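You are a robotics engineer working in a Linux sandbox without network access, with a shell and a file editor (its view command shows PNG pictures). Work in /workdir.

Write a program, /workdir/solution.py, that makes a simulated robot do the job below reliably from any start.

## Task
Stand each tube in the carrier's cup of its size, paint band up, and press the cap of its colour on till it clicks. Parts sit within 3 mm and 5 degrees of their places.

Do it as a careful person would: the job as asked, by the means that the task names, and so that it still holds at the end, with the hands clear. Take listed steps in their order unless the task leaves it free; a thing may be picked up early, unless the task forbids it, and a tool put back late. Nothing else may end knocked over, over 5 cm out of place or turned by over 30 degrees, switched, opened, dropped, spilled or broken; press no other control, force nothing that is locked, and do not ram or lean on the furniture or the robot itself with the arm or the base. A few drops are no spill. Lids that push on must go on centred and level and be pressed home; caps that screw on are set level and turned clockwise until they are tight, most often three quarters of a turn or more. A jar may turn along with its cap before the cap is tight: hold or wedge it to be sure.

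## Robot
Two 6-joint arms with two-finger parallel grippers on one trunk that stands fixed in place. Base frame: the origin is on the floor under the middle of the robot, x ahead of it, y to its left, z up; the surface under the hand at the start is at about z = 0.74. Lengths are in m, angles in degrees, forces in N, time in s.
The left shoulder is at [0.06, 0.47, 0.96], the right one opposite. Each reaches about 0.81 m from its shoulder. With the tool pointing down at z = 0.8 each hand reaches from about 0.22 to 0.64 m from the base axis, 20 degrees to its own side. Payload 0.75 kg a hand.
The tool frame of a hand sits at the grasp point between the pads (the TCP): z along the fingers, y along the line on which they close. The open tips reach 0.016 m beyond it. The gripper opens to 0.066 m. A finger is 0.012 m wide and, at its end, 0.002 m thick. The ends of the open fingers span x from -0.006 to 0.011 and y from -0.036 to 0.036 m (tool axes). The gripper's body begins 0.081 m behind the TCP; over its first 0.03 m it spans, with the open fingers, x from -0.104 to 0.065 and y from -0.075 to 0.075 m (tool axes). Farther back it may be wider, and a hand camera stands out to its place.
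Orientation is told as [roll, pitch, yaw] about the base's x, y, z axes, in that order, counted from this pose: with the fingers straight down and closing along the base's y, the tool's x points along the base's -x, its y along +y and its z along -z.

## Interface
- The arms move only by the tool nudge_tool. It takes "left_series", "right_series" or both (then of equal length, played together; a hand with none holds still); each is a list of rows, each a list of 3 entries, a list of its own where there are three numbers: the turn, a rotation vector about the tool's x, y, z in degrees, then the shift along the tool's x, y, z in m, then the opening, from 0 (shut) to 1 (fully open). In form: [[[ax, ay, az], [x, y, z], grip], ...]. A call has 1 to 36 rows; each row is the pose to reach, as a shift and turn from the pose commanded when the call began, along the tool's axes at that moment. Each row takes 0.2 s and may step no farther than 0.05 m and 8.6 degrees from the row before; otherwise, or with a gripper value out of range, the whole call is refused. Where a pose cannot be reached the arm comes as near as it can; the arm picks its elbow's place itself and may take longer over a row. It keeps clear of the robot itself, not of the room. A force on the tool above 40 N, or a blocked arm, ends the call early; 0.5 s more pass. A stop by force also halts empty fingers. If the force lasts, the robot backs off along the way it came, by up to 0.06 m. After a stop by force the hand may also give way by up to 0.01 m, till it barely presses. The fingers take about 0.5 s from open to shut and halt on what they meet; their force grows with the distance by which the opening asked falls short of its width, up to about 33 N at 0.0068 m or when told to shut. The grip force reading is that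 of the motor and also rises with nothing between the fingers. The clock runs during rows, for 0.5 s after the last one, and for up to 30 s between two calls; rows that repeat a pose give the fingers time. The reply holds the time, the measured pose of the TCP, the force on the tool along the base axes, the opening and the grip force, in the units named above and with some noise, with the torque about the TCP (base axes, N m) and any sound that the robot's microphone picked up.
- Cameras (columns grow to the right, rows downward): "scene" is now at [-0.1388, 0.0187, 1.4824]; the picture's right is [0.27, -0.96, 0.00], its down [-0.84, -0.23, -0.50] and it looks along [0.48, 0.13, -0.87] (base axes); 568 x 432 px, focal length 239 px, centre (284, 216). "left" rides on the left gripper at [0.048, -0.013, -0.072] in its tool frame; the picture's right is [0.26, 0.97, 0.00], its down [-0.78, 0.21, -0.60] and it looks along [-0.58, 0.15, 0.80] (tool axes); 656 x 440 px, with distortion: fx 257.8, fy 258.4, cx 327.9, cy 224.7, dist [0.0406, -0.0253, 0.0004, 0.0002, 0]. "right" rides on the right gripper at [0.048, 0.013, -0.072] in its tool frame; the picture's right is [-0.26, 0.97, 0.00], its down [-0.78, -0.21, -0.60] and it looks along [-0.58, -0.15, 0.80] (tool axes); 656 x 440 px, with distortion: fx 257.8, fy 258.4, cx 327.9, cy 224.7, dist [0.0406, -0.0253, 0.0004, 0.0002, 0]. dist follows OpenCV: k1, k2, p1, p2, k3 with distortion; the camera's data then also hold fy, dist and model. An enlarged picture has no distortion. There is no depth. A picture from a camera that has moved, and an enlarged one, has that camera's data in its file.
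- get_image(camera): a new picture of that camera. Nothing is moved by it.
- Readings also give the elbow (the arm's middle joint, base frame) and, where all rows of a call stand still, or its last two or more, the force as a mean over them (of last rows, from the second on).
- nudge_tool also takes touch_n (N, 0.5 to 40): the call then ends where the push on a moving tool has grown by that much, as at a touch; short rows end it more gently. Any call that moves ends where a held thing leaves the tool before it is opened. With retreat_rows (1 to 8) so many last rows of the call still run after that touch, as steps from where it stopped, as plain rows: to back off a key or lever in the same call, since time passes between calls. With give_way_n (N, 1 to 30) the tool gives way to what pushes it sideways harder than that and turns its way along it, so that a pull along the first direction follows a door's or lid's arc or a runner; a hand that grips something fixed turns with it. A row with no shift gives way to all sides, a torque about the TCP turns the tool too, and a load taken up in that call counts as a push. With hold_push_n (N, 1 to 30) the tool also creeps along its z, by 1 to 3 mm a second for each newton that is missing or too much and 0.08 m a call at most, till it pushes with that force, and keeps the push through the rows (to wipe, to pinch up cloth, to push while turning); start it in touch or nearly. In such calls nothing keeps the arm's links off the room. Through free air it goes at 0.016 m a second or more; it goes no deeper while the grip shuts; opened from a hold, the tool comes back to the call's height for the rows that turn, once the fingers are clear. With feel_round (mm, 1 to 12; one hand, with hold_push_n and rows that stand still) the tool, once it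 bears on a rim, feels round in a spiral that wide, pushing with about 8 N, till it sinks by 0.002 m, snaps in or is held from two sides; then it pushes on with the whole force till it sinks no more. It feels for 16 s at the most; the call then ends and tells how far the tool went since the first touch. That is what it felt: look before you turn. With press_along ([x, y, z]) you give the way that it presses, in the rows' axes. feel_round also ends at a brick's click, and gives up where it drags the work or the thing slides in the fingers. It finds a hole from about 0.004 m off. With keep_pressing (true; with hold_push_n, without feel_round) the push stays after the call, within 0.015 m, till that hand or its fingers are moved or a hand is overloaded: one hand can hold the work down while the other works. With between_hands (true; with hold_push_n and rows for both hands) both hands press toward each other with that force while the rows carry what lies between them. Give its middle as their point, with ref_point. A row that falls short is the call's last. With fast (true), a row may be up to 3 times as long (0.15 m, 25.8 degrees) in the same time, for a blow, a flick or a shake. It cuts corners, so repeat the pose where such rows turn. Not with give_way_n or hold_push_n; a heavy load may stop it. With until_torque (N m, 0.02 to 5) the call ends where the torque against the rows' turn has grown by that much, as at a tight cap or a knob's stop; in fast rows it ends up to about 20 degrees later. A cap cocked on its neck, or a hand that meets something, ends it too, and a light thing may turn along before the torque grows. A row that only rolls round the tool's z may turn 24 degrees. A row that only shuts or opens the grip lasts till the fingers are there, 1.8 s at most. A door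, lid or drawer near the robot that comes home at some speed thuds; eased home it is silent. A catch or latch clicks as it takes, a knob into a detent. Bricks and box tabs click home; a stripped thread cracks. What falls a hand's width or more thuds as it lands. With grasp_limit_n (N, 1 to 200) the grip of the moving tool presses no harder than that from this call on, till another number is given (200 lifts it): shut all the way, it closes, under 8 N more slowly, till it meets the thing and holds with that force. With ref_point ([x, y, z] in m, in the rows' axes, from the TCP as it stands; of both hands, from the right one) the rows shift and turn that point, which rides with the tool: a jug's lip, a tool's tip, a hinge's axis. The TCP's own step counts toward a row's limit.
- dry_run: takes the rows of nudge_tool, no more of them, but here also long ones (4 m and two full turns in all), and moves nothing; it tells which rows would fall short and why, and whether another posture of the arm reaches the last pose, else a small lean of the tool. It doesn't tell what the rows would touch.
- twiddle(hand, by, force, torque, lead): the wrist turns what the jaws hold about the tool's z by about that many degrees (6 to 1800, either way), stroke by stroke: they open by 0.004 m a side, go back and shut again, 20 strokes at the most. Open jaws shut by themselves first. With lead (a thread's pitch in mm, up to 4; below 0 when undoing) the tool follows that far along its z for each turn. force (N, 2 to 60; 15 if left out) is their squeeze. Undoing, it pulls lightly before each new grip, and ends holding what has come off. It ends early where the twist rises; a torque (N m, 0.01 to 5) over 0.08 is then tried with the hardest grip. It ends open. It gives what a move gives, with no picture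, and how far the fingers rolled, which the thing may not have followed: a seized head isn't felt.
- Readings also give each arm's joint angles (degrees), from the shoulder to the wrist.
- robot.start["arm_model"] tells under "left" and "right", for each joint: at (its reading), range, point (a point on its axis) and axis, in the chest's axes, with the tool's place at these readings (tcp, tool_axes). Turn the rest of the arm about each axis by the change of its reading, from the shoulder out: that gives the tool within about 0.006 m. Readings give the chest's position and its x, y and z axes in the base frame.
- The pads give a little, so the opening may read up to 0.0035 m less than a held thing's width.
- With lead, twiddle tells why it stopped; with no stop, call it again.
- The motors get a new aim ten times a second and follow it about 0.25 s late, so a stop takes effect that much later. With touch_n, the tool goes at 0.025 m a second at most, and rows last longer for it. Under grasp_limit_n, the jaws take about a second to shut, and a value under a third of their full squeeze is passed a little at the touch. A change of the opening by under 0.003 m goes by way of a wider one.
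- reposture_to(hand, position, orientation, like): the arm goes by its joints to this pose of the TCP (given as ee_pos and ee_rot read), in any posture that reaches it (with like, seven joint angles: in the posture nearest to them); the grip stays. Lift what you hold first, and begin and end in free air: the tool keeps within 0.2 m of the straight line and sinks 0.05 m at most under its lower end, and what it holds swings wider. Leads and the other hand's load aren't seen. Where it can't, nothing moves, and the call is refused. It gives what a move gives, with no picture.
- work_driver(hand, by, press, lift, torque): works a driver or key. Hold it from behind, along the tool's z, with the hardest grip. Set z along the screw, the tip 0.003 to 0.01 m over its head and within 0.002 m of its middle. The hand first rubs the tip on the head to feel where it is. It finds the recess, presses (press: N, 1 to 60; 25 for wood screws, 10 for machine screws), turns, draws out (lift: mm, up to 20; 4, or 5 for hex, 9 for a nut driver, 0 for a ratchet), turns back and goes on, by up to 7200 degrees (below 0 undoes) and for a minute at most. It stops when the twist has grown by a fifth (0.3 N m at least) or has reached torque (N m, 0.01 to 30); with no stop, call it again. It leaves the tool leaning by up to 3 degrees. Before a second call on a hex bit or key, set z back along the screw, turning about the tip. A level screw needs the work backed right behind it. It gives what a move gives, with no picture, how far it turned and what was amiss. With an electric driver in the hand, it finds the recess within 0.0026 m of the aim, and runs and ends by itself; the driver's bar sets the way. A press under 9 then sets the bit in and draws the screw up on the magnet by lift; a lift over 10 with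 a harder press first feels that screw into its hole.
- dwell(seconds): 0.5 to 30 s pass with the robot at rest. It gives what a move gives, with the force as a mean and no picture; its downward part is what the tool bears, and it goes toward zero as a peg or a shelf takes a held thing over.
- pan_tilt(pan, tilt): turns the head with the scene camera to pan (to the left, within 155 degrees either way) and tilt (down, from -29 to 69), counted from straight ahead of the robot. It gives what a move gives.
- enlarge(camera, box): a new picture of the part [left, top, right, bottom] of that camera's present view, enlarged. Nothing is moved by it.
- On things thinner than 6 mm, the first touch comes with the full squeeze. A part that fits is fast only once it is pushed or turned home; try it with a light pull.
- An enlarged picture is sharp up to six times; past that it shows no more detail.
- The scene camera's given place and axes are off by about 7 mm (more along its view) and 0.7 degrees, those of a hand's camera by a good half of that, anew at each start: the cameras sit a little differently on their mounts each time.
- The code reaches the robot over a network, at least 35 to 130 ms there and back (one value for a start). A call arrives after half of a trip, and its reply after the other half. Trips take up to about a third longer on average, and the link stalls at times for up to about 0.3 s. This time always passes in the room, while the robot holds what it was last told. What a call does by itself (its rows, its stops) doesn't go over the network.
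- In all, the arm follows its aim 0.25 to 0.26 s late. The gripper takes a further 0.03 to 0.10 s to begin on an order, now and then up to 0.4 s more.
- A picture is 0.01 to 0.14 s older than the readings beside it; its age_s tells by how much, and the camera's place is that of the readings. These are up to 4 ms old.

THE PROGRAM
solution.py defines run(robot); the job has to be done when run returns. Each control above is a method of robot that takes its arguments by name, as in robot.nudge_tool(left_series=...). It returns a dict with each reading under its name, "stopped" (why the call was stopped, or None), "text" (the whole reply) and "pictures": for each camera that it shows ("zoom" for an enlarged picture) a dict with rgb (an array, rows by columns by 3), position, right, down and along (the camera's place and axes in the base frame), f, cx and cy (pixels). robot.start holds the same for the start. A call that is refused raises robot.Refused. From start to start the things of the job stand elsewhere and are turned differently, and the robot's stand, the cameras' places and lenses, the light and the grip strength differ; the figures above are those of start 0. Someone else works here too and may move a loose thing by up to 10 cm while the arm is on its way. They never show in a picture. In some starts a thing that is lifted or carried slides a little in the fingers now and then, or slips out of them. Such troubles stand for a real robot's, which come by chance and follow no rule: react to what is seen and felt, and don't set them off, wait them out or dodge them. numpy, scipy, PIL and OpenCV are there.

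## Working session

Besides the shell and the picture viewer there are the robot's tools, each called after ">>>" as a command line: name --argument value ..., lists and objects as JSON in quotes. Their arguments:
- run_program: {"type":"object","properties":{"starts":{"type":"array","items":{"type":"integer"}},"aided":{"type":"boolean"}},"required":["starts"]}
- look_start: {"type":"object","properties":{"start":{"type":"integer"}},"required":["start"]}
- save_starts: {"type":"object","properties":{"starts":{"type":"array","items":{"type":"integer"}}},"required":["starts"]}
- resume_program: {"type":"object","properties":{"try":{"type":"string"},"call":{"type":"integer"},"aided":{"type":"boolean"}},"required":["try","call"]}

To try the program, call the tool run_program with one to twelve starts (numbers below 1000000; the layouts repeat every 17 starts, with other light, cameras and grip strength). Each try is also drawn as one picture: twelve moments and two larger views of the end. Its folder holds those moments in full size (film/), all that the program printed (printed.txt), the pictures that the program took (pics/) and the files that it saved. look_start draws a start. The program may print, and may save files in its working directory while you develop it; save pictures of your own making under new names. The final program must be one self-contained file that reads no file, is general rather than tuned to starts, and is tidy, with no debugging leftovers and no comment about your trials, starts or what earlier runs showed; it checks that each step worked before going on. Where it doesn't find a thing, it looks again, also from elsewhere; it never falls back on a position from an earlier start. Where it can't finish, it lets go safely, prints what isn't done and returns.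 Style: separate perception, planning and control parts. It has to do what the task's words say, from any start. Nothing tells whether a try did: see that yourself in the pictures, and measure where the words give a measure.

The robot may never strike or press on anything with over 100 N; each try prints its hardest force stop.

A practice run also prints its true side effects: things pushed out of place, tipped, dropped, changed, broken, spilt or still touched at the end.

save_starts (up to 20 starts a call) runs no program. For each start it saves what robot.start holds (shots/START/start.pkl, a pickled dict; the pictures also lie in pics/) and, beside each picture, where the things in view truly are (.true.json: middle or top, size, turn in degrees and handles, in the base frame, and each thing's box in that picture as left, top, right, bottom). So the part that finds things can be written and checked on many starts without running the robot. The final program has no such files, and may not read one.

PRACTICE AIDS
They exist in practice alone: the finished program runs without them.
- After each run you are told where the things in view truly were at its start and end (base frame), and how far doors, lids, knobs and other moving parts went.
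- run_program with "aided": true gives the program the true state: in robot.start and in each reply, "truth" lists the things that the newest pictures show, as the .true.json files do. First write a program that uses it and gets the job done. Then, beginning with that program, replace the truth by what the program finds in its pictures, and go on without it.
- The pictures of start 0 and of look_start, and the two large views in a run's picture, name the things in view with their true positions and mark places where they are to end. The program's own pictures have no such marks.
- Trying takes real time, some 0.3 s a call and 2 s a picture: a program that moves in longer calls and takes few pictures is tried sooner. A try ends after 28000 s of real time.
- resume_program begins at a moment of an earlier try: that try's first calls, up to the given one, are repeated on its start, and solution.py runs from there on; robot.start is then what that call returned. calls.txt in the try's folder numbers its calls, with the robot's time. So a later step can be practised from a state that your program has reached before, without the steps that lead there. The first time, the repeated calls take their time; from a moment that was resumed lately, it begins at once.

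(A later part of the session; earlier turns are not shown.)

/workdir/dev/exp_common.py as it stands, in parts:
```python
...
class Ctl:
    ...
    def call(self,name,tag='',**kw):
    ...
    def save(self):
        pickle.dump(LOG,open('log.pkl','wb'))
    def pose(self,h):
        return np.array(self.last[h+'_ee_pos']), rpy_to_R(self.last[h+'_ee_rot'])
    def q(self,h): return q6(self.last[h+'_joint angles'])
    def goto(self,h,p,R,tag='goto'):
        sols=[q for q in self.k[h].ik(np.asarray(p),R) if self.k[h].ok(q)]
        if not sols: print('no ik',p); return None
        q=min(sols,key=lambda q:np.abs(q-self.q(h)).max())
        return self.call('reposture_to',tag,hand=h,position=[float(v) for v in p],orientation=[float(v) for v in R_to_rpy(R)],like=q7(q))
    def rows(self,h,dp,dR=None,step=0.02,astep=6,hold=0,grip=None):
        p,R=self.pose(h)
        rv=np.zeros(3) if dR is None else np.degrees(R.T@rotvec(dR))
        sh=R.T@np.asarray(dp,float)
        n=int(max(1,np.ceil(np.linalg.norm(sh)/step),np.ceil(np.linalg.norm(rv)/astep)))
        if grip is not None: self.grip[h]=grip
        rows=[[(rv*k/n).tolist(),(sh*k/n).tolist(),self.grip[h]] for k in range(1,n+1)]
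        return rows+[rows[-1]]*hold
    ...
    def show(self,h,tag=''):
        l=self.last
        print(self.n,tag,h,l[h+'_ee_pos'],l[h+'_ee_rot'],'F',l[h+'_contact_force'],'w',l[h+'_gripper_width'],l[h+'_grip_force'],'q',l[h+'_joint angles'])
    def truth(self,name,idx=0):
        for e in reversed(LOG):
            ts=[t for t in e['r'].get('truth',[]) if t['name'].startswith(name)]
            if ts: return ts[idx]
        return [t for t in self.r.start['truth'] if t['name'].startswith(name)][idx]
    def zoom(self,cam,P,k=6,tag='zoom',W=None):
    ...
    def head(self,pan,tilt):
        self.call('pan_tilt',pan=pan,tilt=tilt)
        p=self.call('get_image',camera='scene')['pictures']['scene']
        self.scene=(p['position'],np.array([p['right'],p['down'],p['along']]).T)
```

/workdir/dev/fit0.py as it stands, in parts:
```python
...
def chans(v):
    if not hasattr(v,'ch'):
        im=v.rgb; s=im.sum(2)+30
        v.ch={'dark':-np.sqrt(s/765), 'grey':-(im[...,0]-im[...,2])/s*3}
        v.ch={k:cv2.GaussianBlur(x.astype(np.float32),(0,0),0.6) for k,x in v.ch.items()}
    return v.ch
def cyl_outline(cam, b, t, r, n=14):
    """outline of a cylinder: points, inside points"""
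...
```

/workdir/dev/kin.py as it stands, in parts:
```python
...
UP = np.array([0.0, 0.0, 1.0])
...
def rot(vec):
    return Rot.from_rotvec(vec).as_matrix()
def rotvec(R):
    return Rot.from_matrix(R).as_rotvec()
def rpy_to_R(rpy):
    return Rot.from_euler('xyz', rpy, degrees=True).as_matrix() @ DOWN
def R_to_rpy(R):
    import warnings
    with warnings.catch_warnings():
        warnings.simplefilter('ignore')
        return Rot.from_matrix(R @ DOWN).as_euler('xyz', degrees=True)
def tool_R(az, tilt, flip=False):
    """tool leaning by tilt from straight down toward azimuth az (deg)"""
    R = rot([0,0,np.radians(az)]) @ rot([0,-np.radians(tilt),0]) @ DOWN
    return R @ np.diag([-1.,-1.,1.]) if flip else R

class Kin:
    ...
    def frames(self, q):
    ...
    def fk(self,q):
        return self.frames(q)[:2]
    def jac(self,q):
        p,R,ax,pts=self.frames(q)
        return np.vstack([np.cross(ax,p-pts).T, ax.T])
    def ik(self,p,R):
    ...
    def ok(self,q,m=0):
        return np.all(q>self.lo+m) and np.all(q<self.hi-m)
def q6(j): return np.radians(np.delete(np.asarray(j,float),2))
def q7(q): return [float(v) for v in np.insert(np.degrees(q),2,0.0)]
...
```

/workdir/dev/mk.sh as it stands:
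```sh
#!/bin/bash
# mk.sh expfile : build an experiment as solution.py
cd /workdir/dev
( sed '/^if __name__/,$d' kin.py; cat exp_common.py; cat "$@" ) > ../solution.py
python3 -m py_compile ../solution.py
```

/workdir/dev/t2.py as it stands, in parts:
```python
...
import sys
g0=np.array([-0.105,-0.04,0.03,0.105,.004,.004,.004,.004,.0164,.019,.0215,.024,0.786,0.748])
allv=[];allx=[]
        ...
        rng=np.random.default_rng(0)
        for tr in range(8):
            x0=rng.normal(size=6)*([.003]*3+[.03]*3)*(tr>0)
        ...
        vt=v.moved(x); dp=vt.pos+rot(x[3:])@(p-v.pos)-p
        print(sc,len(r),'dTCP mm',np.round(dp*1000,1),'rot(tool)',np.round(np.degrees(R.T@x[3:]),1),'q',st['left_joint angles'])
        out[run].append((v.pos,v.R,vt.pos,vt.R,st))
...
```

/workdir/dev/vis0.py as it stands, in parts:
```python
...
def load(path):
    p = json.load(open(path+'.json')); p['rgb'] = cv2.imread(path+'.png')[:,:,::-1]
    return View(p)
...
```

```bash
cd /workdir/dev; cat > t3.py <<'E'
from vis0 import *
import pickle
np.set_printoptions(precision=2,suppress=True,linewidth=160)
out=pickle.load(open('cal.pkl','rb')); k=Kin('left')
for run,L in out.items():
    print(run)
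    for cp,cR,tp,tR,st in L:
        p=np.array(st['left_ee_pos']); R=rpy_to_R(st['left_ee_rot']); q=q6(st['left_joint angles'])
        dR=tR@cR.T; pt=tp+dR@(p-cp); Rt=dR@R
        w=p-0.2*R[:,2]; wt=pt-0.2*Rt[:,2]
        q1=min(k.ik(p,R),key=lambda a:np.abs(a-q).max()); q2=min(k.ik(pt,Rt),key=lambda a:np.abs(a-q).max())
        print(np.degrees(q).round(0),'dq',np.degrees(q2-q1),'dwrist',(wt-w)*1000,'dTCP(tool)',R.T@(pt-p)*1000, 'rot(base)',np.degrees(rotvec(dR)))
E
python3 t3.py
```

```text
003_start0
[53. 31. 72.  0. 78.  3.] dq [ 1.27 -3.19  3.99 -0.53 -2.58  4.78] dwrist [-17.09   4.62   6.97] dTCP(tool) [ 8.43 -8.59 -6.69] rot(base) [-1.1  -1.52  3.37]
[ 53.  12. 109.  -2.  41.   4.] dq [-0.68 -1.18 -0.52  3.13  2.32  1.55] dwrist [ 2.78  3.72 10.14] dTCP(tool) [  0.36  -1.9  -10.09] rot(base) [-1.42  2.89  3.75]
[ 54.   6. 137.  69.  -3. -65.] dq [ 3.84 -1.04  2.81 -5.72 -5.67 12.31] dwrist [-21.83   0.81  -3.97] dTCP(tool) [ 7.88 -8.38 -6.29] rot(base) [-1.69 -0.77  4.1 ]
[53. 31. 72.  0. 78.  2.] dq [ 1.3  -3.19  4.   -0.56 -2.62  4.8 ] dwrist [-17.2    4.67   6.92] dTCP(tool) [ 8.28 -8.71 -6.67] rot(base) [-1.12 -1.55  3.36]
[ 50.  31.  72.  -0.  78. -40.] dq [ 1.   -4.05  5.55 -0.9  -4.13  4.42] dwrist [-18.27   8.9    6.28] dTCP(tool) [  3.81 -10.19  -6.15] rot(base) [-1.52 -2.34  3.16]
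[54. 35. 66.  0. 81. 44.] dq [ 1.38 -3.    3.71 -0.2  -2.5   4.57] dwrist [-16.99   2.88   7.58] dTCP(tool) [12.45 -3.81 -7.32] rot(base) [-1.31 -1.24  3.16]
[54. 40. 56.  0. 85. 84.] dq [ 1.76 -3.28  4.47 -0.7  -3.51  4.94] dwrist [-20.27   0.49   7.28] dTCP(tool) [14.17  2.85 -7.1 ] rot(base) [-1.51 -1.95  3.08]
[53. 32. 72.  0. 78.  3.] dq [ 1.12 -3.07  3.83 -0.37 -2.46  4.62] dwrist [-15.62   4.82   7.1 ] dTCP(tool) [ 7.97 -7.88 -6.65] rot(base) [-1.09 -1.4   3.4 ]
[ 39.  18. 101.  20.  52. -62.] dq [ 0.45 -3.32  4.5   0.16 -4.25  2.59] dwrist [-16.54   9.49   2.76] dTCP(tool) [ 3.44 -7.29 -5.57] rot(base) [-1.35 -1.67  3.31]
[ 66.  21.  95. -20.  55.  66.] dq [ 0.29 -1.08 -0.25  2.62  0.94  2.23] dwrist [-2.78  0.84  9.35] dTCP(tool) [ 5.26 -3.64 -9.89] rot(base) [-2.02  1.96  3.22]
[54. 23. 70. -0. 89.  4.] dq [ 1.62 -3.51  4.15 -0.53 -2.43  4.81] dwrist [-19.87   5.66   6.61] dTCP(tool) [ 10.82 -10.25  -6.39] rot(base) [-1.17 -1.5   3.15]
[52. 35. 71. -0. 74.  2.] dq [ 1.22 -3.35  4.6  -0.72 -3.26  4.86] dwrist [-17.35   5.24   6.43] dTCP(tool) [ 8.05 -7.96 -6.42] rot(base) [-1.25 -1.76  3.4 ]
[ 61.  42.  57. -18.  90. -67.] dq [ 1.   -3.85  5.55 -0.88 -3.69  5.41] dwrist [-15.03   8.14   7.29] dTCP(tool) [-0.84 -7.9  -7.83] rot(base) [-2.45 -2.86  2.78]
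[41. 40. 62. 20. 80. 87.] dq [ 0.95 -3.83  4.56  0.29 -3.89  2.92] dwrist [-16.27   2.77  11.86] dTCP(tool) [12.01  4.6  -8.01] rot(base) [-1.26 -1.46  3.17]
[52. 32. 72.  0. 78.  3.] dq [ 1.34 -3.33  4.26 -0.67 -2.83  4.86] dwrist [-17.95   4.56   7.13] dTCP(tool) [ 8.64 -8.71 -6.67] rot(base) [-1.07 -1.75  3.34]
003_start17
[53. 31. 72.  0. 78.  3.] dq [ 0.39 -1.72  3.46 -0.28 -3.29  3.63] dwrist [-8.22  5.25 -2.81] dTCP(tool) [ 3.79 -2.19  2.98] rot(base) [-1.04 -1.19  3.16]
[ 53.  12. 109.  -2.  40.   5.] dq [-0.71  0.5  -0.69  1.8   0.41  2.11] dwrist [ 5.56  0.47 -0.19] dTCP(tool) [-2.    1.33  1.18] rot(base) [-1.17  1.86  3.66]
[ 54.   6. 137.  66.  -3. -62.] dq [  1.84   1.2    1.33 -15.85  -5.06  20.73] dwrist [-9.71 -1.13 -9.74] dTCP(tool) [ 3.79 -1.37  3.95] rot(base) [-1.88 -0.76  3.78]
[53. 31. 72.  0. 78.  2.] dq [ 0.45 -1.89  3.75 -0.35 -3.54  3.63] dwrist [-9.05  5.68 -2.8 ] dTCP(tool) [ 4.16 -2.43  2.96] rot(base) [-1.12 -1.31  3.1 ]
[ 50.  31.  72.  -0.  78. -40.] dq [ 1.   -2.7   5.3  -1.32 -5.69  4.39] dwrist [-15.72   5.74  -3.73] dTCP(tool) [ 0.04 -5.46  3.69] rot(base) [-1.66 -2.94  2.98]
[54. 34. 66.  0. 80. 44.] dq [-0.33 -0.79  1.66  1.3  -1.04  2.44] dwrist [ 0.11  4.86 -1.49] dTCP(tool) [3.37 1.14 1.53] rot(base) [-0.83  0.9   3.03]
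[54. 40. 56.  0. 85. 84.] dq [ 1.64 -3.62  7.07 -1.13 -5.5   4.8 ] dwrist [-21.04   3.66  -3.19] dTCP(tool) [11.91  6.73  3.41] rot(base) [-1.05 -2.13  2.94]
[53. 32. 72.  0. 78.  3.] dq [ 0.43 -1.96  3.92 -0.35 -3.66  3.68] dwrist [-9.21  6.06 -2.8 ] dTCP(tool) [ 4.44 -2.27  3.13] rot(base) [-1.11 -1.37  3.15]
[ 39.  18. 101.  20.  52. -62.] dq [ 0.89 -1.62  3.85  0.2  -5.98  2.43] dwrist [-14.39   3.74  -5.95] dTCP(tool) [ 0.14 -2.76  4.41] rot(base) [-1.53 -2.35  3.26]
[ 65.  21.  95. -20.  56.  65.] dq [-0.79 -0.27  0.23  2.44 -0.31  1.39] dwrist [4.95 3.56 0.99] dTCP(tool) [1.43 1.08 0.39] rot(base) [-1.68  1.94  3.09]
[54. 23. 69.  0. 89.  4.] dq [ 0.45 -2.12  3.84 -0.17 -3.16  3.47] dwrist [-8.77  5.97 -2.81] dTCP(tool) [ 5.09 -2.64  2.99] rot(base) [-1.05 -1.01  3.01]
[52. 35. 71.  0. 74.  2.] dq [ 0.96 -2.4   4.93 -1.38 -4.87  4.71] dwrist [-14.59   5.35  -3.45] dTCP(tool) [ 5.   -3.68  3.4 ] rot(base) [-1.15 -2.44  3.28]
[ 61.  43.  56. -18.  90. -68.] dq [-0.98 -0.17  0.19  1.78 -1.41  1.82] dwrist [7.8  5.05 0.65] dTCP(tool) [0.88 3.83 2.25] rot(base) [-2.41  0.45  2.55]
[41. 41. 61. 20. 81. 87.] dq [ 0.89 -3.8   6.65  0.66 -5.42  2.03] dwrist [-17.81   4.76   1.04] dTCP(tool) [8.56 8.07 2.19] rot(base) [-1.14 -1.04  3.  ]
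[52. 32. 72.  0. 78.  3.] dq [ 0.65 -2.15  4.28 -0.71 -4.06  4.02] dwrist [-11.4    5.63  -2.99] dTCP(tool) [ 4.71 -2.96  3.27] rot(base) [-1.09 -1.77  3.16]
```

```bash
cd /workdir/dev; python3 - <<'E'
s=open('fit0.py').read()
s=s.replace("""'grey':-(im[...,0]-im[...,2])/s*3}""","""'grey':-(im[...,0]-im[...,2])/s*3,
              'red':(im[...,0]-im[...,1])/s*2,'green':(im[...,1]-im[...,0])/s*2,'blue':(im[...,2]-im[...,0])/s*2,'yellow':(im[...,1]+im[...,0]-2*im[...,2])/s}""")
open('fit0.py','w').write(s)
s=open('t2.py').read()
s=s.replace("g0=np.array([-0.105,-0.04,0.03,0.105,.004,.004,.004,.004,.0164,.019,.0215,.024,0.786,0.748])",
"""g0=np.array([-0.1055,-0.040,0.0303,0.1057,.0058,.0058,.0058,.0058,.0164,.019,.0215,.024,0.785,0.7473])
car0=carrier
def carrier(v,g):
    out=car0(v,g)
    for col,x,y,d in (('yellow',.335,-.129,.026),('red',.383,-.328,.031),('blue',.283,-.054,.036),('green',.533,-.067,.041)):
        out.append((v,*cyl_outline(v.pos,np.array([x,y,.74]),np.array([x,y,.761]),d/2,12),col))
    return out""").replace("range(8)","range(5)").replace("'q',st['left_joint angles'])","'base',np.round(np.degrees(x[3:]),1))")
open('t2.py','w').write(s)
E
time python3 t2.py
```

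```text
337 440 dTCP mm [-5.6  0.5  8.2] rot(tool) [ 1.  -0.5 -3.4] base [-1.   0.4  3.5]
286 417 dTCP mm [-8.7  1.6  5.3] rot(tool) [-0.1 -1.  -3.9] base [-1.5  0.2  3.8]
311 450 dTCP mm [-8.1  3.7  2. ] rot(tool) [-0.9 -0.9 -4. ] base [-1.8  0.8  3.7]
331 440 dTCP mm [-6.3  1.   8. ] rot(tool) [ 0.9 -0.8 -3.4] base [-1.2  0.1  3.4]
320 434 dTCP mm [-2.9  2.5  7.9] rot(tool) [ 0.  -0.9 -3.3] base [-0.9 -0.   3.3]
310 421 dTCP mm [-5.9 -3.   8.9] rot(tool) [ 1.2  0.8 -3.3] base [-1.   0.9  3.3]
296 397 dTCP mm [-6.2 -6.2  8.4] rot(tool) [ 0.8  1.  -3.1] base [-1.1  0.4  3.1]
318 438 dTCP mm [-5.7  0.7  8. ] rot(tool) [ 1.  -0.6 -3.4] base [-1.   0.2  3.5]
285 424 dTCP mm [-1.7  5.4  6.1] rot(tool) [-0.7 -1.1 -3.4] base [-1.   0.4  3.5]
226 404 dTCP mm [-12.3  -5.1   3.2] rot(tool) [ 0.2 -0.4 -4.1] base [-1.6 -0.2  3.8]
343 459 dTCP mm [-4.6  1.2 10.1] rot(tool) [ 1.3 -0.3 -3.1] base [-1.   0.8  3.2]
324 423 dTCP mm [-4.9  0.3  7.5] rot(tool) [ 1.2 -0.2 -3.5] base [-0.9  0.7  3.5]
317 441 dTCP mm [-0.8  0.8  8.7] rot(tool) [-0.4 -1.3 -3.3] base [-1.9 -0.4  3. ]
354 387 dTCP mm [-1.8 -5.6  9.9] rot(tool) [ 0.7  1.  -3. ] base [-0.5  0.8  3.1]
345 440 dTCP mm [-5.5  0.2  8.3] rot(tool) [ 1.  -0.4 -3.4] base [-0.9  0.4  3.5]
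330 425 dTCP mm [-0.9  1.7 -2.3] rot(tool) [ 0.5 -1.1 -3.1] base [-1.1 -0.4  3.2]
318 430 dTCP mm [-0.5  0.1 -3.5] rot(tool) [-0.3 -1.3 -3.7] base [-1.5 -0.2  3.6]
304 449 dTCP mm [ 2.   0.2 -4.2] rot(tool) [-1.1 -1.2 -3.7] base [-1.9  0.3  3.6]
333 440 dTCP mm [-1.1  1.7 -2.3] rot(tool) [ 0.5 -1.1 -3.1] base [-1.1 -0.4  3.1]
318 416 dTCP mm [ 1.5 -0.6 -2.3] rot(tool) [-0.5 -1.3 -3.2] base [-1.2 -0.6  3.2]
315 410 dTCP mm [-2.   1.2 -1.8] rot(tool) [ 0.9  0.7 -3.1] base [-0.8  0.8  3.1]
303 359 dTCP mm [-6.2 -0.8 -2. ] rot(tool) [ 0.5  0.9 -2.9] base [-0.9  0.4  3. ]
329 440 dTCP mm [-1.3  2.  -2.4] rot(tool) [ 0.5 -1.1 -3.1] base [-1.1 -0.4  3.1]
292 409 dTCP mm [ 2.7 -0.9 -2.8] rot(tool) [-1.2 -1.3 -3.2] base [-1.2 -0.1  3.4]
299 387 dTCP mm [-4.4  0.4 -4.5] rot(tool) [ 0.5 -0.3 -3.7] base [-1.7 -0.1  3.3]
331 426 dTCP mm [-1.   2.9 -1.9] rot(tool) [ 0.7 -1.  -3. ] base [-1.1 -0.2  3. ]
310 403 dTCP mm [-0.   1.1 -2.4] rot(tool) [ 0.7 -0.7 -3.3] base [-1.   0.   3.3]
312 407 dTCP mm [ 3.4 -1.9 -2.2] rot(tool) [-0.8 -1.5 -3.2] base [-2.2 -0.5  2.7]
298 338 dTCP mm [-6.  -3.3 -0.5] rot(tool) [ 0.4  0.9 -2.8] base [-0.2  1.   2.8]
339 423 dTCP mm [-0.9  1.6 -2.2] rot(tool) [ 0.5 -1.  -3.2] base [-1.  -0.4  3.2]
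[-0.1055 -0.04    0.0304  0.1058  0.0058  0.006   0.0061  0.0062  0.0163  0.0188  0.0213  0.0238  0.7843  0.7469] 0.1601895328800279
real	0m57.975s
user	0m57.698s
sys	0m0.403s
```

View /workdir/v/003_start0.png

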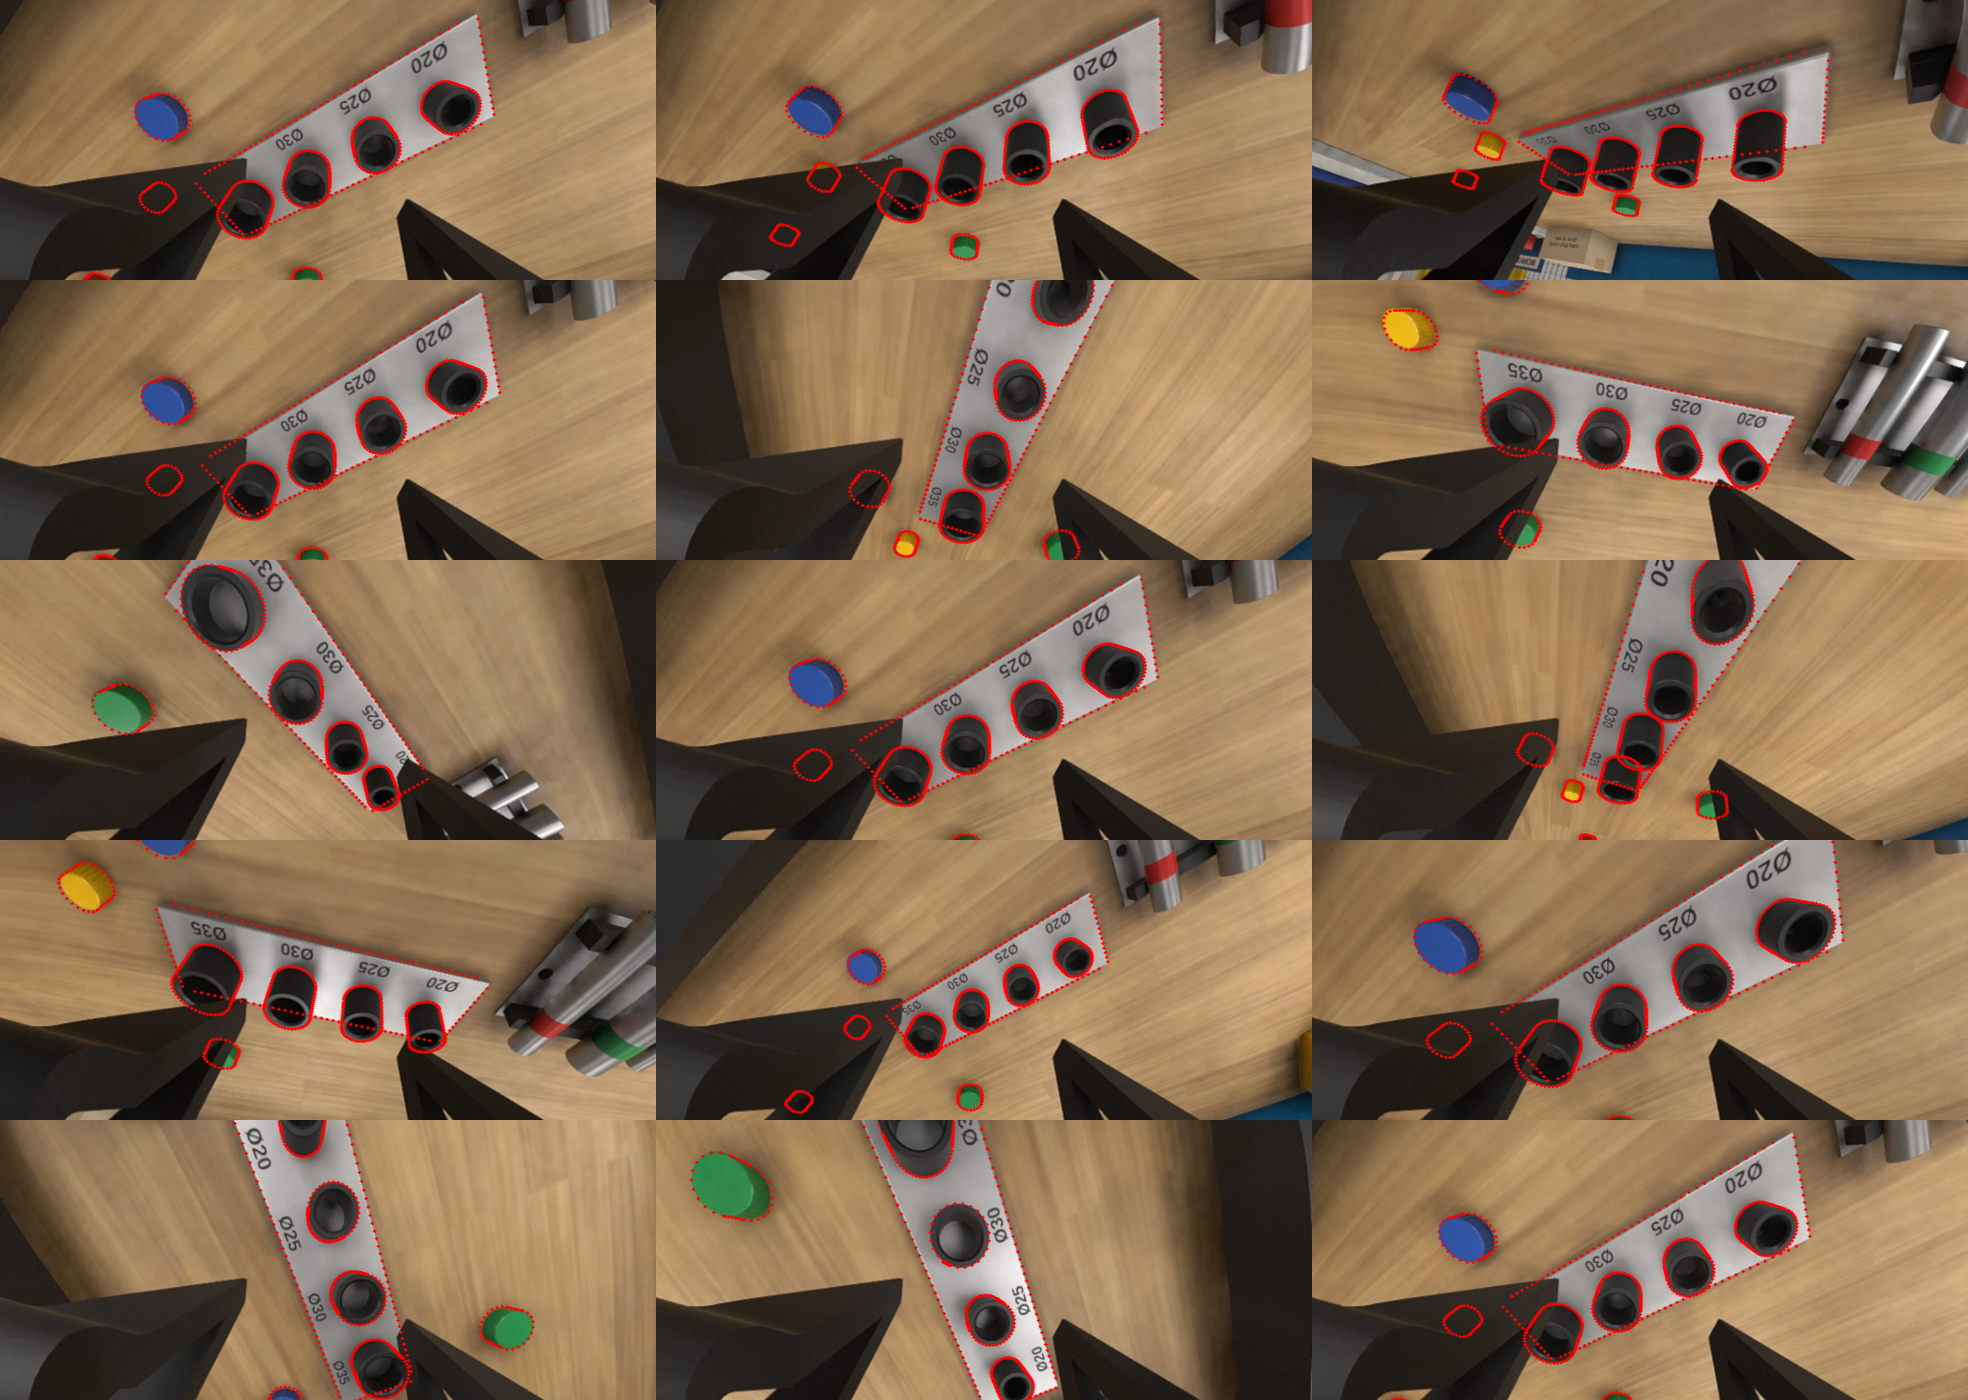

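```bash
cd /workdir/dev; cat > t4.py <<'E'
from vis0 import *
import pickle
from scipy.optimize import least_squares
np.set_printoptions(precision=2,suppress=True,linewidth=160)
out=pickle.load(open('cal.pkl','rb')); k=Kin('left')
for run,L in out.items():
  for flex in (0,1):
    def res(x):
        r=[]
        for cp,cR,tp,tR,st in L:
            p=np.array(st['left_ee_pos']); R=rpy_to_R(st['left_ee_rot']); q=q6(st['left_joint angles'])
            p0,R0,ax,pts=k.frames(q)
            g=np.array([np.cross(p0-pts[j],-UP)@ax[j] for j in range(6)])
            p1,R1=k.fk(q+x[:6]+flex*x[12:18]*g)
            dR=R1@R0.T; pt=p+p1-p0
            c=pt+dR@(cp-p+R@x[6:9]); Rc=dR@R@rot(x[9:12])@R.T@cR
            look=tp+tR[:,2]*0.2
            r.append(np.concatenate([(c+Rc[:,2]*0.2-look)*1000,np.degrees(rotvec(Rc@tR.T))*3]))
        return np.concatenate(r+[x[:6]/0.05,x[6:9]/0.004,x[9:12]/0.007,x[12:]/0.1])
    s=least_squares(res,np.zeros(18),loss='soft_l1')
    print(run,'dq',np.degrees(s.x[:6]),'mount',s.x[6:9]*1000,np.degrees(s.x[9:12]),'flex',np.degrees(s.x[12:]))
    r=s.fun[:-18].reshape(-1,6)/[1,1,1,3,3,3]; print('  rms',np.sqrt((r**2).mean(0)), 'max',np.abs(r).max(0))
E
python3 t4.py
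```

```text
003_start0 dq [ 0.01 -0.2  -0.05  0.88 -0.36  3.14] mount [ 5.86 -1.12 -5.95] [-0.08 -0.03 -0.04] flex [0. 0. 0. 0. 0. 0.]
  rms [0.95 0.63 0.6  0.17 0.46 0.18] max [2.49 1.6  1.68 0.34 0.85 0.51]
003_start0 dq [ 0.   -0.86 -0.17  0.89 -0.37  3.14] mount [ 5.8  -1.18 -5.2 ] [-0.11  0.06 -0.04] flex [-0.    1.09  0.56  2.81  1.76  0.  ]
  rms [0.92 0.54 0.53 0.17 0.47 0.17] max [2.56 1.7  1.47 0.36 1.03 0.42]
003_start17 dq [ 0.04 -0.39  0.1   0.83 -0.49  2.95] mount [3.13 3.01 5.45] [-0.42 -0.26 -0.07] flex [0. 0. 0. 0. 0. 0.]
  rms [0.7  0.62 0.41 0.15 0.38 0.09] max [2.13 1.71 1.   0.35 0.9  0.2 ]
003_start17 dq [ 0.04 -1.22 -0.03  0.83 -0.49  2.94] mount [3.08 2.96 6.28] [-0.44 -0.16 -0.07] flex [0.   1.43 0.55 2.59 1.91 0.  ]
  rms [0.68 0.45 0.3  0.14 0.37 0.09] max [2.14 0.92 0.69 0.37 0.85 0.19]
```

```bash
cd /workdir/dev; cat > e3.py <<'E'
def run(robot):
    c=Ctl(robot)
    out=[]
    for h,p,R in (('left',[0.5,0.1,0.88],tool_R(-40,75)),('right',[0.45,-0.25,0.9],tool_R(30,10))):
        k=c.k[h]
        c.goto(h,p,R)
        qc=min(k.ik(np.array(p),R),key=lambda a:np.abs(a-c.q(h)).max())
        for j in range(6):
            for d in [1.5,.3,.3,-.3,-.3,-.3,-.3,-.3,-.3,-.3,-.3,.3,.3,.3,.3,.3,.3,.3,-1.5]:
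                qn=qc.copy(); qn[j]+=np.radians(d)
                p0,R0=k.fk(qc); p1,R1=k.fk(qn)
                row=[np.degrees(rotvec(R0.T@R1)).tolist(),(R0.T@(p1-p0)).tolist(),1.0]
                c.call('nudge_tool',**{h+'_series':[row]})
                qc=qn
                pm,Rm=c.pose(h); qm=min(k.ik(pm,Rm),key=lambda a:np.abs(a-qc).max())
                out.append((h,j,qc,qm,c.q(h),c.last[h+'_contact_force'],c.last[h+'_moment']))
        c.call('dwell',seconds=5); c.show(h)
        c.call('dwell',seconds=20); c.show(h)
    pickle.dump(out,open('steps.pkl','wb'))
E
./mk.sh e3.py
```

```text
(no output)
```

>>> run_program --starts '[1]' --aided true

```text
start 1: the program ran to its end; ended at 241 s after 234 calls; force stops 0; side effects: none; picture: runs/004_start1/film.png
truly, at the start (base frame, m): tube carrier middle [0.524, 0.045, 0.763], turned 9.0 degrees; yellow banded tube middle [0.49, 0.392, 0.766], turned -90.0 degrees; red banded tube middle [0.49, 0.264, 0.77], turned -90.0 degrees; blue banded tube middle [0.49, 0.456, 0.773], turned -90.0 degrees; green banded tube middle [0.49, 0.328, 0.777], turned -90.0 degrees; end cap middle [0.513, -0.096, 0.75], turned -36.0 degrees; end cap middle [0.433, -0.069, 0.75], turned -14.0 degrees; end cap middle [0.423, -0.214, 0.75], turned 63.0 degrees; end cap middle [0.39, -0.149, 0.75], turned -85.0 degrees
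truly, at the end (base frame, m): tube carrier middle [0.524, 0.045, 0.763], turned 9.0 degrees; yellow banded tube middle [0.49, 0.392, 0.766], turned -90.0 degrees; red banded tube middle [0.49, 0.264, 0.77], turned -90.0 degrees; blue banded tube middle [0.49, 0.456, 0.773], turned -90.0 degrees; green banded tube middle [0.49, 0.328, 0.777], turned -90.0 degrees; end cap middle [0.513, -0.096, 0.75], turned -36.0 degrees; end cap middle [0.433, -0.069, 0.75], turned -14.0 degrees; end cap middle [0.423, -0.214, 0.75], turned 63.0 degrees; end cap middle [0.39, -0.149, 0.75], turned -85.0 degrees
116  left [0.4933, 0.1015, 0.86] [-3.0, -72.4, -37.2] F [-0.4, -0.3, -0.4] w 0.0659 0.1 q [40.4, 34.3, 0.0, 113.4, 0.1, -40.1, 0.8]
117  left [0.4936, 0.1019, 0.8608] [-2.7, -72.5, -37.5] F [-0.8, -0.5, -1.2] w 0.0659 0.1 q [40.3, 34.3, 0.0, 113.4, 0.1, -40.2, 0.7]
233  right [0.4424, -0.2509, 0.8859] [0.3, -7.5, 29.6] F [-0.5, 0.0, -0.2] w 0.0659 0.1 q [29.7, 18.3, 0.0, 100.1, 0.3, 54.2, -0.2]
234  right [0.4427, -0.2506, 0.8861] [0.3, -7.6, 29.7] F [-0.3, -0.7, -0.7] w 0.0659 0.0 q [29.7, 18.3, 0.0, 100.0, 0.3, 54.2, -0.2]
```

```bash
cd /workdir/dev; python3 - <<'E'
import pickle,glob,numpy as np
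from kin import *
np.set_printoptions(precision=2,suppress=True,linewidth=200)
o=pickle.load(open(sorted(glob.glob('../runs/*/steps.pkl'))[-1],'rb'))
for h in('left','right'):
    k=Kin(h)
    for j in range(6):
        L=[e for e in o if e[0]==h and e[1]==j]
        qc=np.degrees([e[2][j] for e in L]); qm=np.degrees([e[3][j] for e in L])
        tau=np.array([(k.jac(e[3]).T@np.r_[e[5],e[6]])[j] for e in L])
        print(h,j,'lag',qc-qm); print('     dq ',np.r_[0,np.diff(qm)]); print('     tau',tau)
E
```

```text
left 0 lag [ 0.24  0.29  0.19 -0.05 -0.14 -0.14 -0.4  -0.28 -0.15 -0.34 -0.27  0.08  0.37  0.28  0.2   0.22  0.26  0.3  -0.14]
     dq  [ 0.    0.24  0.41 -0.06 -0.21 -0.3  -0.04 -0.42 -0.44 -0.11 -0.37 -0.05  0.01  0.39  0.38  0.28  0.26  0.26 -1.06]
     tau [ 0.09 -0.63 -0.27 -0.07 -0.1  -0.06 -0.    0.32  0.34 -0.48  0.45  0.01 -0.11 -0.39 -0.29 -0.2   0.06  0.24 -0.23]
left 1 lag [-0.33 -0.53 -0.44 -0.75 -1.05 -1.29 -1.63 -1.91 -1.75 -1.77 -1.87 -1.54 -1.29 -0.98 -0.7  -0.56 -0.51 -0.49 -1.78]
     dq  [ 0.    0.51  0.21  0.01 -0.01 -0.06  0.04 -0.02 -0.46 -0.28 -0.2  -0.03  0.05 -0.01  0.02  0.16  0.25  0.29 -0.21]
     tau [-0.83 -0.82 -1.1  -0.06 -0.04  0.67  1.38  1.94  2.03  2.03  1.52  0.89  0.53 -0.34 -0.45 -0.64 -0.97 -0.47  1.69]
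left 2 lag [ 0.12  0.07  0.03 -0.31 -0.61 -0.73 -0.68 -0.8  -0.85 -0.76 -0.97 -0.68 -0.37 -0.06  0.05 -0.01 -0.07  0.08 -0.87]
     dq  [ 0.    0.36  0.34  0.04  0.   -0.18 -0.35 -0.18 -0.25 -0.38 -0.09  0.01 -0.01 -0.02  0.19  0.36  0.36  0.15 -0.55]
     tau [ 0.11  0.17  0.13  0.41  0.85  0.9   0.35  1.08  1.11  1.05  0.94  0.42 -0.07  0.16 -0.07 -0.76  0.04  0.44  0.84]
left 3 lag [ 0.31  0.41  0.49  0.19 -0.05  0.12 -0.13 -0.1  -0.4  -0.32 -0.19  0.37  0.11 -0.15  0.15  0.25 -0.01 -0.35 -0.11]
     dq  [ 0.    0.19  0.23 -0.01 -0.06 -0.47 -0.05 -0.33  0.   -0.38 -0.43 -0.27  0.56  0.56  0.    0.2   0.56  0.64 -1.74]
     tau [-0.04 -0.05 -0.06 -0.01  0.04 -0.04  0.06 -0.    0.06  0.07  0.05 -0.08  0.04 -0.07 -0.03  0.07  0.02  0.08  0.1 ]
left 4 lag [ 0.02 -0.11  0.04 -0.37 -0.46 -0.64 -0.7  -1.   -0.58 -0.37 -0.7  -0.41  0.1   0.09 -0.22  0.08 -0.1   0.11 -0.63]
     dq  [ 0.    0.43  0.15  0.11 -0.21 -0.12 -0.24  0.   -0.72 -0.51  0.03  0.01 -0.21  0.31  0.61  0.    0.48  0.09 -0.75]
     tau [ 0.13  0.25  0.22  0.21  0.13  0.24  0.34  0.25  0.23  0.2   0.06  0.12  0.14  0.12  0.27  0.1   0.18 -0.1   0.24]
left 5 lag [ 0.55  0.44  0.57 -0.14 -0.44 -0.35 -0.21 -0.35 -0.57 -0.21 -0.36 -0.06  0.3   0.63  0.27  0.52  0.32  0.58 -0.75]
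     dq  [ 0.    0.41  0.18  0.41 -0.   -0.39 -0.44 -0.16 -0.09 -0.66 -0.14  0.   -0.06 -0.04  0.67  0.04  0.5   0.04 -0.17]
     tau [-0.04  0.   -0.02  0.02  0.04  0.03  0.04  0.07  0.07  0.02  0.06  0.02 -0.05 -0.04 -0.05 -0.05 -0.03 -0.07  0.07]
right 0 lag [ 0.28  0.31  0.24 -0.11 -0.34 -0.29 -0.18 -0.14 -0.31 -0.23 -0.36 -0.03  0.2   0.24  0.2   0.29  0.27  0.24 -0.32]
     dq  [ 0.    0.27  0.37  0.05 -0.07 -0.35 -0.41 -0.34 -0.13 -0.38 -0.17 -0.03  0.07  0.25  0.34  0.21  0.32  0.33 -0.94]
     tau [ 0.26 -0.67 -0.1  -0.07  0.28  0.31  0.28 -0.02  0.36 -0.37  0.03  0.59 -0.2   0.17 -0.64  0.18  0.46  0.24  0.08]
right 1 lag [-0.55 -0.34 -0.33 -0.7  -0.95 -1.29 -1.58 -1.83 -1.97 -1.57 -1.84 -1.52 -1.2  -0.92 -0.61 -0.35 -0.37 -0.33 -1.87]
     dq  [ 0.    0.1   0.28  0.07 -0.04  0.04 -0.01 -0.05 -0.15 -0.7  -0.03 -0.02 -0.02  0.02 -0.02  0.04  0.33  0.26  0.04]
     tau [-0.24 -0.35 -0.5  -0.59 -0.04  0.38  0.08  0.52  0.79 -0.02  1.    0.36  0.27  0.08 -0.69 -0.38 -0.21 -0.32  0.62]
right 2 lag [-0.21 -0.11 -0.34 -0.64 -0.7  -0.78 -0.61 -0.65 -0.72 -0.88 -0.75 -0.42 -0.07  0.01  0.08  0.06  0.11 -0.18 -1.  ]
     dq  [ 0.    0.2   0.53 -0.   -0.24 -0.22 -0.47 -0.26 -0.23 -0.14 -0.42 -0.04 -0.05  0.22  0.23  0.31  0.26  0.59 -0.69]
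     tau [-1.54 -1.19 -1.58  0.67  0.84  1.06  0.89  0.19  0.9   0.54  1.25 -1.25 -0.35 -1.36 -0.71 -1.25 -0.9  -0.99  0.61]
right 3 lag [ 0.26  0.23  0.08 -0.12 -0.42 -0.05 -0.35  0.03 -0.27 -0.21  0.19  0.39 -0.12  0.31  0.61  0.1   0.4   0.35 -0.15]
     dq  [ 0.    0.33  0.45 -0.1   0.   -0.68 -0.   -0.68  0.   -0.36 -0.7   0.11  0.81 -0.13  0.    0.81  0.    0.34 -1.  ]
     tau [-0.03  0.16  0.17  0.05  0.03 -0.03  0.03 -0.07  0.1   0.15 -0.06 -0.07 -0.08  0.01  0.01 -0.04 -0.05 -0.07  0.04]
right 4 lag [ 0.21 -0.07  0.08 -0.08  0.05 -0.27 -0.44 -0.24 -0.05 -0.19 -0.5  -0.23  0.07 -0.02  0.29  0.08 -0.01  0.16 -0.28]
     dq  [ 0.    0.58  0.14 -0.13 -0.44  0.02 -0.13 -0.5  -0.49 -0.16  0.02  0.02  0.    0.4  -0.01  0.51  0.39  0.13 -1.05]
     tau [-0.26  0.25 -0.09  0.   -0.17  0.22  0.48 -0.12 -0.08 -0.15  0.09  0.12 -0.19 -0.09 -0.57 -0.18 -0.1  -0.26 -0.14]
right 5 lag [ 0.28  0.59  0.15 -0.28  0.03 -0.26 -0.64 -0.93 -0.24 -0.08 -0.04  0.16  0.24  0.56  0.07 -0.05  0.26  0.59 -0.38]
     dq  [ 0.   -0.01  0.73  0.14 -0.62 -0.01  0.08 -0.01 -0.99 -0.46 -0.34  0.09  0.22 -0.02  0.79  0.42 -0.01 -0.02 -0.53]
     tau [-0.05 -0.05 -0.06 -0.    0.01  0.04  0.04  0.02  0.01  0.04  0.02  0.   -0.03 -0.08 -0.04 -0.   -0.01 -0.06  0.06]
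```

```bash
cd /workdir/dev; cat > exp_fine.py <<'E'
BAND=np.radians([0.25,0.7,0.42,0.2,0.25,0.3]); SAG=np.radians([0,-1.1,-0.4,0,-0.2,0])
OUT=open('out.txt','w')
def say(*a): print(*a,file=OUT,flush=True)
class Fine(Ctl):
    def __init__(s,robot):
        super().__init__(robot)
        s.play={h:np.zeros(6) for h in s.k}; s.off={'left':np.radians([0,-0.3,0,0.85,-0.4,3.05]),'right':np.zeros(6)}
    def near(s,h,p,R,q):
        L=s.k[h].ik(np.asarray(p,float),R)
        return min(L,key=lambda a:np.abs(a-q).max())
    def qm(s,h):
        q=s.q(h); p,R=s.pose(h); p0,R0=s.k[h].fk(q); J=s.k[h].jac(q)
        W=np.array([1/2e-4]*3+[1/1e-3]*3)
        A=J*W[:,None]
        return q+np.linalg.solve(A.T@A+np.eye(6)/1e-3**2,A.T@(np.r_[p-p0,rotvec(R@R0.T)]*W))
    def true(s,h): return s.k[h].fk(s.qm(h)+s.off[h])
    def travel(s,h,p,R,like=None):
        q0=s.qm(h); k=s.k[h]
        L=[q for q in k.ik(np.asarray(p,float),R) if k.ok(q-s.off[h]+SAG)]
        q=min(L,key=lambda a:np.abs(a-(q0 if like is None else like)).max())-s.off[h]
        qc=q+SAG+BAND*np.sign(q-q0); pc,Rc=k.fk(qc)
        t0=s.last['time']
        r=s.call('reposture_to',hand=h,position=pc.tolist(),orientation=R_to_rpy(Rc).tolist(),like=q7(qc))
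        s.play[h]=np.clip(qc-SAG-s.qm(h),-BAND,BAND)
        say('  travel',np.round(np.degrees(q)),'t',round(s.last['time']-t0,1),'err',np.round((s.true(h)[0]-p)*1000,1))
    def glide(s,h,p,R,step=0.01,grip=None,hold=0,**kw):
        k=s.k[h]; q=s.qm(h); p0,R0=s.true(h); p=np.asarray(p,float); rv=rotvec(R@R0.T)
        n=int(max(1,np.ceil(np.linalg.norm(p-p0)/step),np.ceil(np.degrees(np.linalg.norm(rv))/4)))
        if grip is not None: s.grip[h]=grip
        pc,Rc=k.fk(q+SAG+s.play[h]); rows=[]; qp=q; pl=s.play[h].copy()
        for i in range(1,n+1):
            qi=s.near(h,p0+(p-p0)*i/n,rot(rv*i/n)@R0,qp+s.off[h])-s.off[h]
            pl=np.where(np.abs(qi-qp)*n>np.radians([.06,.06,.08,.3,.25,.4]),BAND*np.sign(qi-qp),pl); qp=qi
            pi,Ri=k.fk(qi+SAG+pl)
            rows.append([np.degrees(rotvec(Rc.T@Ri)).tolist(),(Rc.T@(pi-pc)).tolist(),s.grip[h]])
        r=s.call('nudge_tool',**{h+'_series':rows+[rows[-1]]*hold},**kw)
        q1=s.qm(h)
        s.play[h]=np.clip(qp+pl-q1,-BAND,BAND) if not r['stopped'] else np.zeros(6)
        moved=np.abs(q1-q)>np.radians(0.15)
        if not r['stopped']: s.play[h]=np.where(moved&(np.sign(q1-q)==np.sign(pl)),pl,s.play[h])
        return r
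    def settle(s,h,p,R,n=4,tol=0.0007):
        E=[]
        for i in range(n):
            s.glide(h,p,R,hold=1); pt,Rt=s.true(h); e=np.linalg.norm(pt-p); E.append(round(e*1000,1))
            if e<tol: break
        say('  settle',E,np.round(np.degrees(rotvec(Rt@R.T)),1))
    def still(s,h,n=3,grip=None,**kw):
        if grip is not None: s.grip[h]=grip
        return s.call('nudge_tool',**{h+'_series':[[[0,0,0],[0,0,0],s.grip[h]]]*n},**kw)
    def rep(s,h,tag,*names):
        l=s.last; p,R=s.true(h)
        extra=[x for x in l['text'].split('\n') if not x.startswith(('left_','right_','chest','head','time','left joints','right joints'))]
        say(s.n,tag,np.round(p,4),'F',l[h+'_contact_force'],'w',l[h+'_gripper_width'],l[h+'_grip_force'],extra)
        for nm in names:
            t=s.truth(*nm) if isinstance(nm,tuple) else s.truth(nm)
            say('      ',t['name'],t['centre'],t['yaw'],t['tilt'])
    def cups(s):
        t=s.truth('tube carrier'); Rz=rot([0,0,np.radians(t['yaw'])])
        return [np.array([*t['centre'][:2],0])+Rz@np.array([x,0.006,0.785]) for x in(-0.1055,-0.040,0.0303,0.1057)]
E
cat > e4.py <<'E'
def run(robot):
    c=Fine(robot); h='left'
    c.head(0,50)
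    c.travel('right',[0.3,-0.3,1.0],tool_R(20,0))
    cup=c.cups()[1]
    T=np.array(c.truth('red')['centre']); g=0.015
    th=75; Rg=tool_R(0,-(90-th)); pg=T+[g,0,0]
    c.travel(h,pg+[0,0,0.08],Rg)
    c.still(h,grip=0.65)
    c.call('get_image',camera=h)
    c.settle(h,pg+[0,0,0.04],Rg); c.settle(h,pg,Rg); c.rep(h,'at tube','red')
    c.call('get_image',camera=h)
    c.still(h,5,grip=0); c.rep(h,'gripped','red')
    p,R=c.true(h)
    c.glide(h,p+[0,0,0.12],R); c.call('get_image',camera=h); c.rep(h,'lifted','red')
    Rp=tool_R(-35,th); L=0.065+g
    c.travel(h,cup+[0,0,L+0.05],Rp); c.call('get_image',camera=h);c.call('get_image',camera='scene'); c.rep(h,'above','red')
    c.travel('right',cup+[0.02,-0.15,0.1],tool_R(90,25))
    for off in ([0,0,0],[.002,0,0],[0,.002,0],[-.002,0,0],[0,-.002,0],[.0035,0,0],[0,0,0]):
        c.settle(h,cup+off+[0,0,L+0.012],Rp); c.rep(h,'hover %s cup %s'%(off,cup.round(4)),'red')
        c.zoom('scene',cup+[0,0,0.03]); c.zoom('right',cup+[0,0,0.01],3)
        c.glide(h,cup+off+[0,0,L-0.042],Rp,step=0.004,touch_n=10); c.rep(h,'down','red')
        c.zoom('right',cup+[0,0,0.01],3)
    c.call('get_image',camera=h)
    c.still(h,3,grip=0.7); c.rep(h,'released','red')
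    p,R=c.true(h)
    c.glide(h,p-R[:,2]*0.05+[0,0,0.04],R); c.rep(h,'back','red','tube carrier')
    c.travel(h,[0.3,0.3,1.0],tool_R(-20,0))
    h='right'
    c.travel(h,[0.3,-0.2,0.95],tool_R(20,0))
    K=np.array(c.truth('end cap',1)['centre']); K[2]=0.757
    Rg=tool_R(25,25)
    c.travel(h,K+[0,0,0.07],Rg); c.settle(h,K+[0,0,0.03],Rg); c.call('get_image',camera=h); c.settle(h,K,Rg); c.rep(h,'at cap')
    c.call('get_image',camera=h)
    c.still(h,5,grip=0); c.rep(h,'gripped',('end cap',1))
    p,R=c.true(h)
    c.glide(h,p+[0,0,0.17],R); c.call('get_image',camera=h); c.rep(h,'lifted',('end cap',1))
    p,R=c.true(h)
    c.travel(h,[0.35,-0.1,1.1],tool_R(50,115)); c.travel('left',[0.38,0.08,1.0],tool_R(-95,80)); c.call('get_image',camera='left'); c.zoom('left',[0.35,-0.1,1.1],4)
    c.travel('left',[0.3,0.3,1.0],tool_R(-20,0))
    c.travel(h,cup+[0,0,0.16],tool_R(55,25)); c.call('get_image',camera='scene'); c.rep(h,'above',('end cap',1),'red')
    c.save()
E
./mk.sh exp_fine.py e4.py
```

```text
(no output)
```

>>> run_program --starts '[0]' --aided true

```text
start 0: the program ran to its end; ended at 112 s after 98 calls; force stops 0; side effects: ship cap red is still touched; picture: runs/005_start0/film.png
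truly, at the start (base frame, m): tube carrier middle [0.391, 0.06, 0.763], turned -93.0 degrees; yellow banded tube middle [0.34, 0.392, 0.766], turned -90.0 degrees; red banded tube middle [0.34, 0.264, 0.77], turned -90.0 degrees; blue banded tube middle [0.34, 0.456, 0.773], turned -90.0 degrees; green banded tube middle [0.34, 0.328, 0.777], turned -90.0 degrees; end cap middle [0.335, -0.129, 0.75], turned 92.0 degrees; end cap middle [0.383, -0.328, 0.75], turned 136.0 degrees; end cap middle [0.283, -0.054, 0.75], turned -11.0 degrees; end cap middle [0.533, -0.067, 0.75], turned 142.0 degrees
truly, at the end (base frame, m): tube carrier middle [0.389, 0.062, 0.763], turned -92.0 degrees; yellow banded tube middle [0.34, 0.392, 0.766], turned -90.0 degrees; red banded tube middle [0.733, 0.297, 0.753], turned 37.0 degrees; blue banded tube middle [0.34, 0.456, 0.773], turned -90.0 degrees; green banded tube middle [0.34, 0.328, 0.777], turned -90.0 degrees; end cap middle [0.335, -0.129, 0.75], turned 92.0 degrees; end cap middle [0.381, -0.324, 0.763], turned 131.0 degrees; end cap middle [0.283, -0.054, 0.75], turned -11.0 degrees; end cap middle [0.533, -0.067, 0.75], turned 142.0 degrees; supply carton middle [0.745, -0.41, 0.79], turned -94.0 degrees
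REFUSED reposture_to  it found no way there; nothing moved
   STOP 58  stopped in row 8 (left hand): the force on the tool changed by as much as was asked; the commanded pose now lies on the row's line, as far along as the tool got
   STOP 64  stopped in row 10 (left hand): the force on the tool changed by as much as was asked; the commanded pose now lies on the row's line, as far along as the tool got
   STOP 70  stopped in row 10 (left hand): the force on the tool changed by as much as was asked; the commanded pose now lies on the row's line, as far along as the tool got
REFUSED reposture_to  it found no way there; nothing moved
REFUSED reposture_to  it found no way there; nothing moved
```

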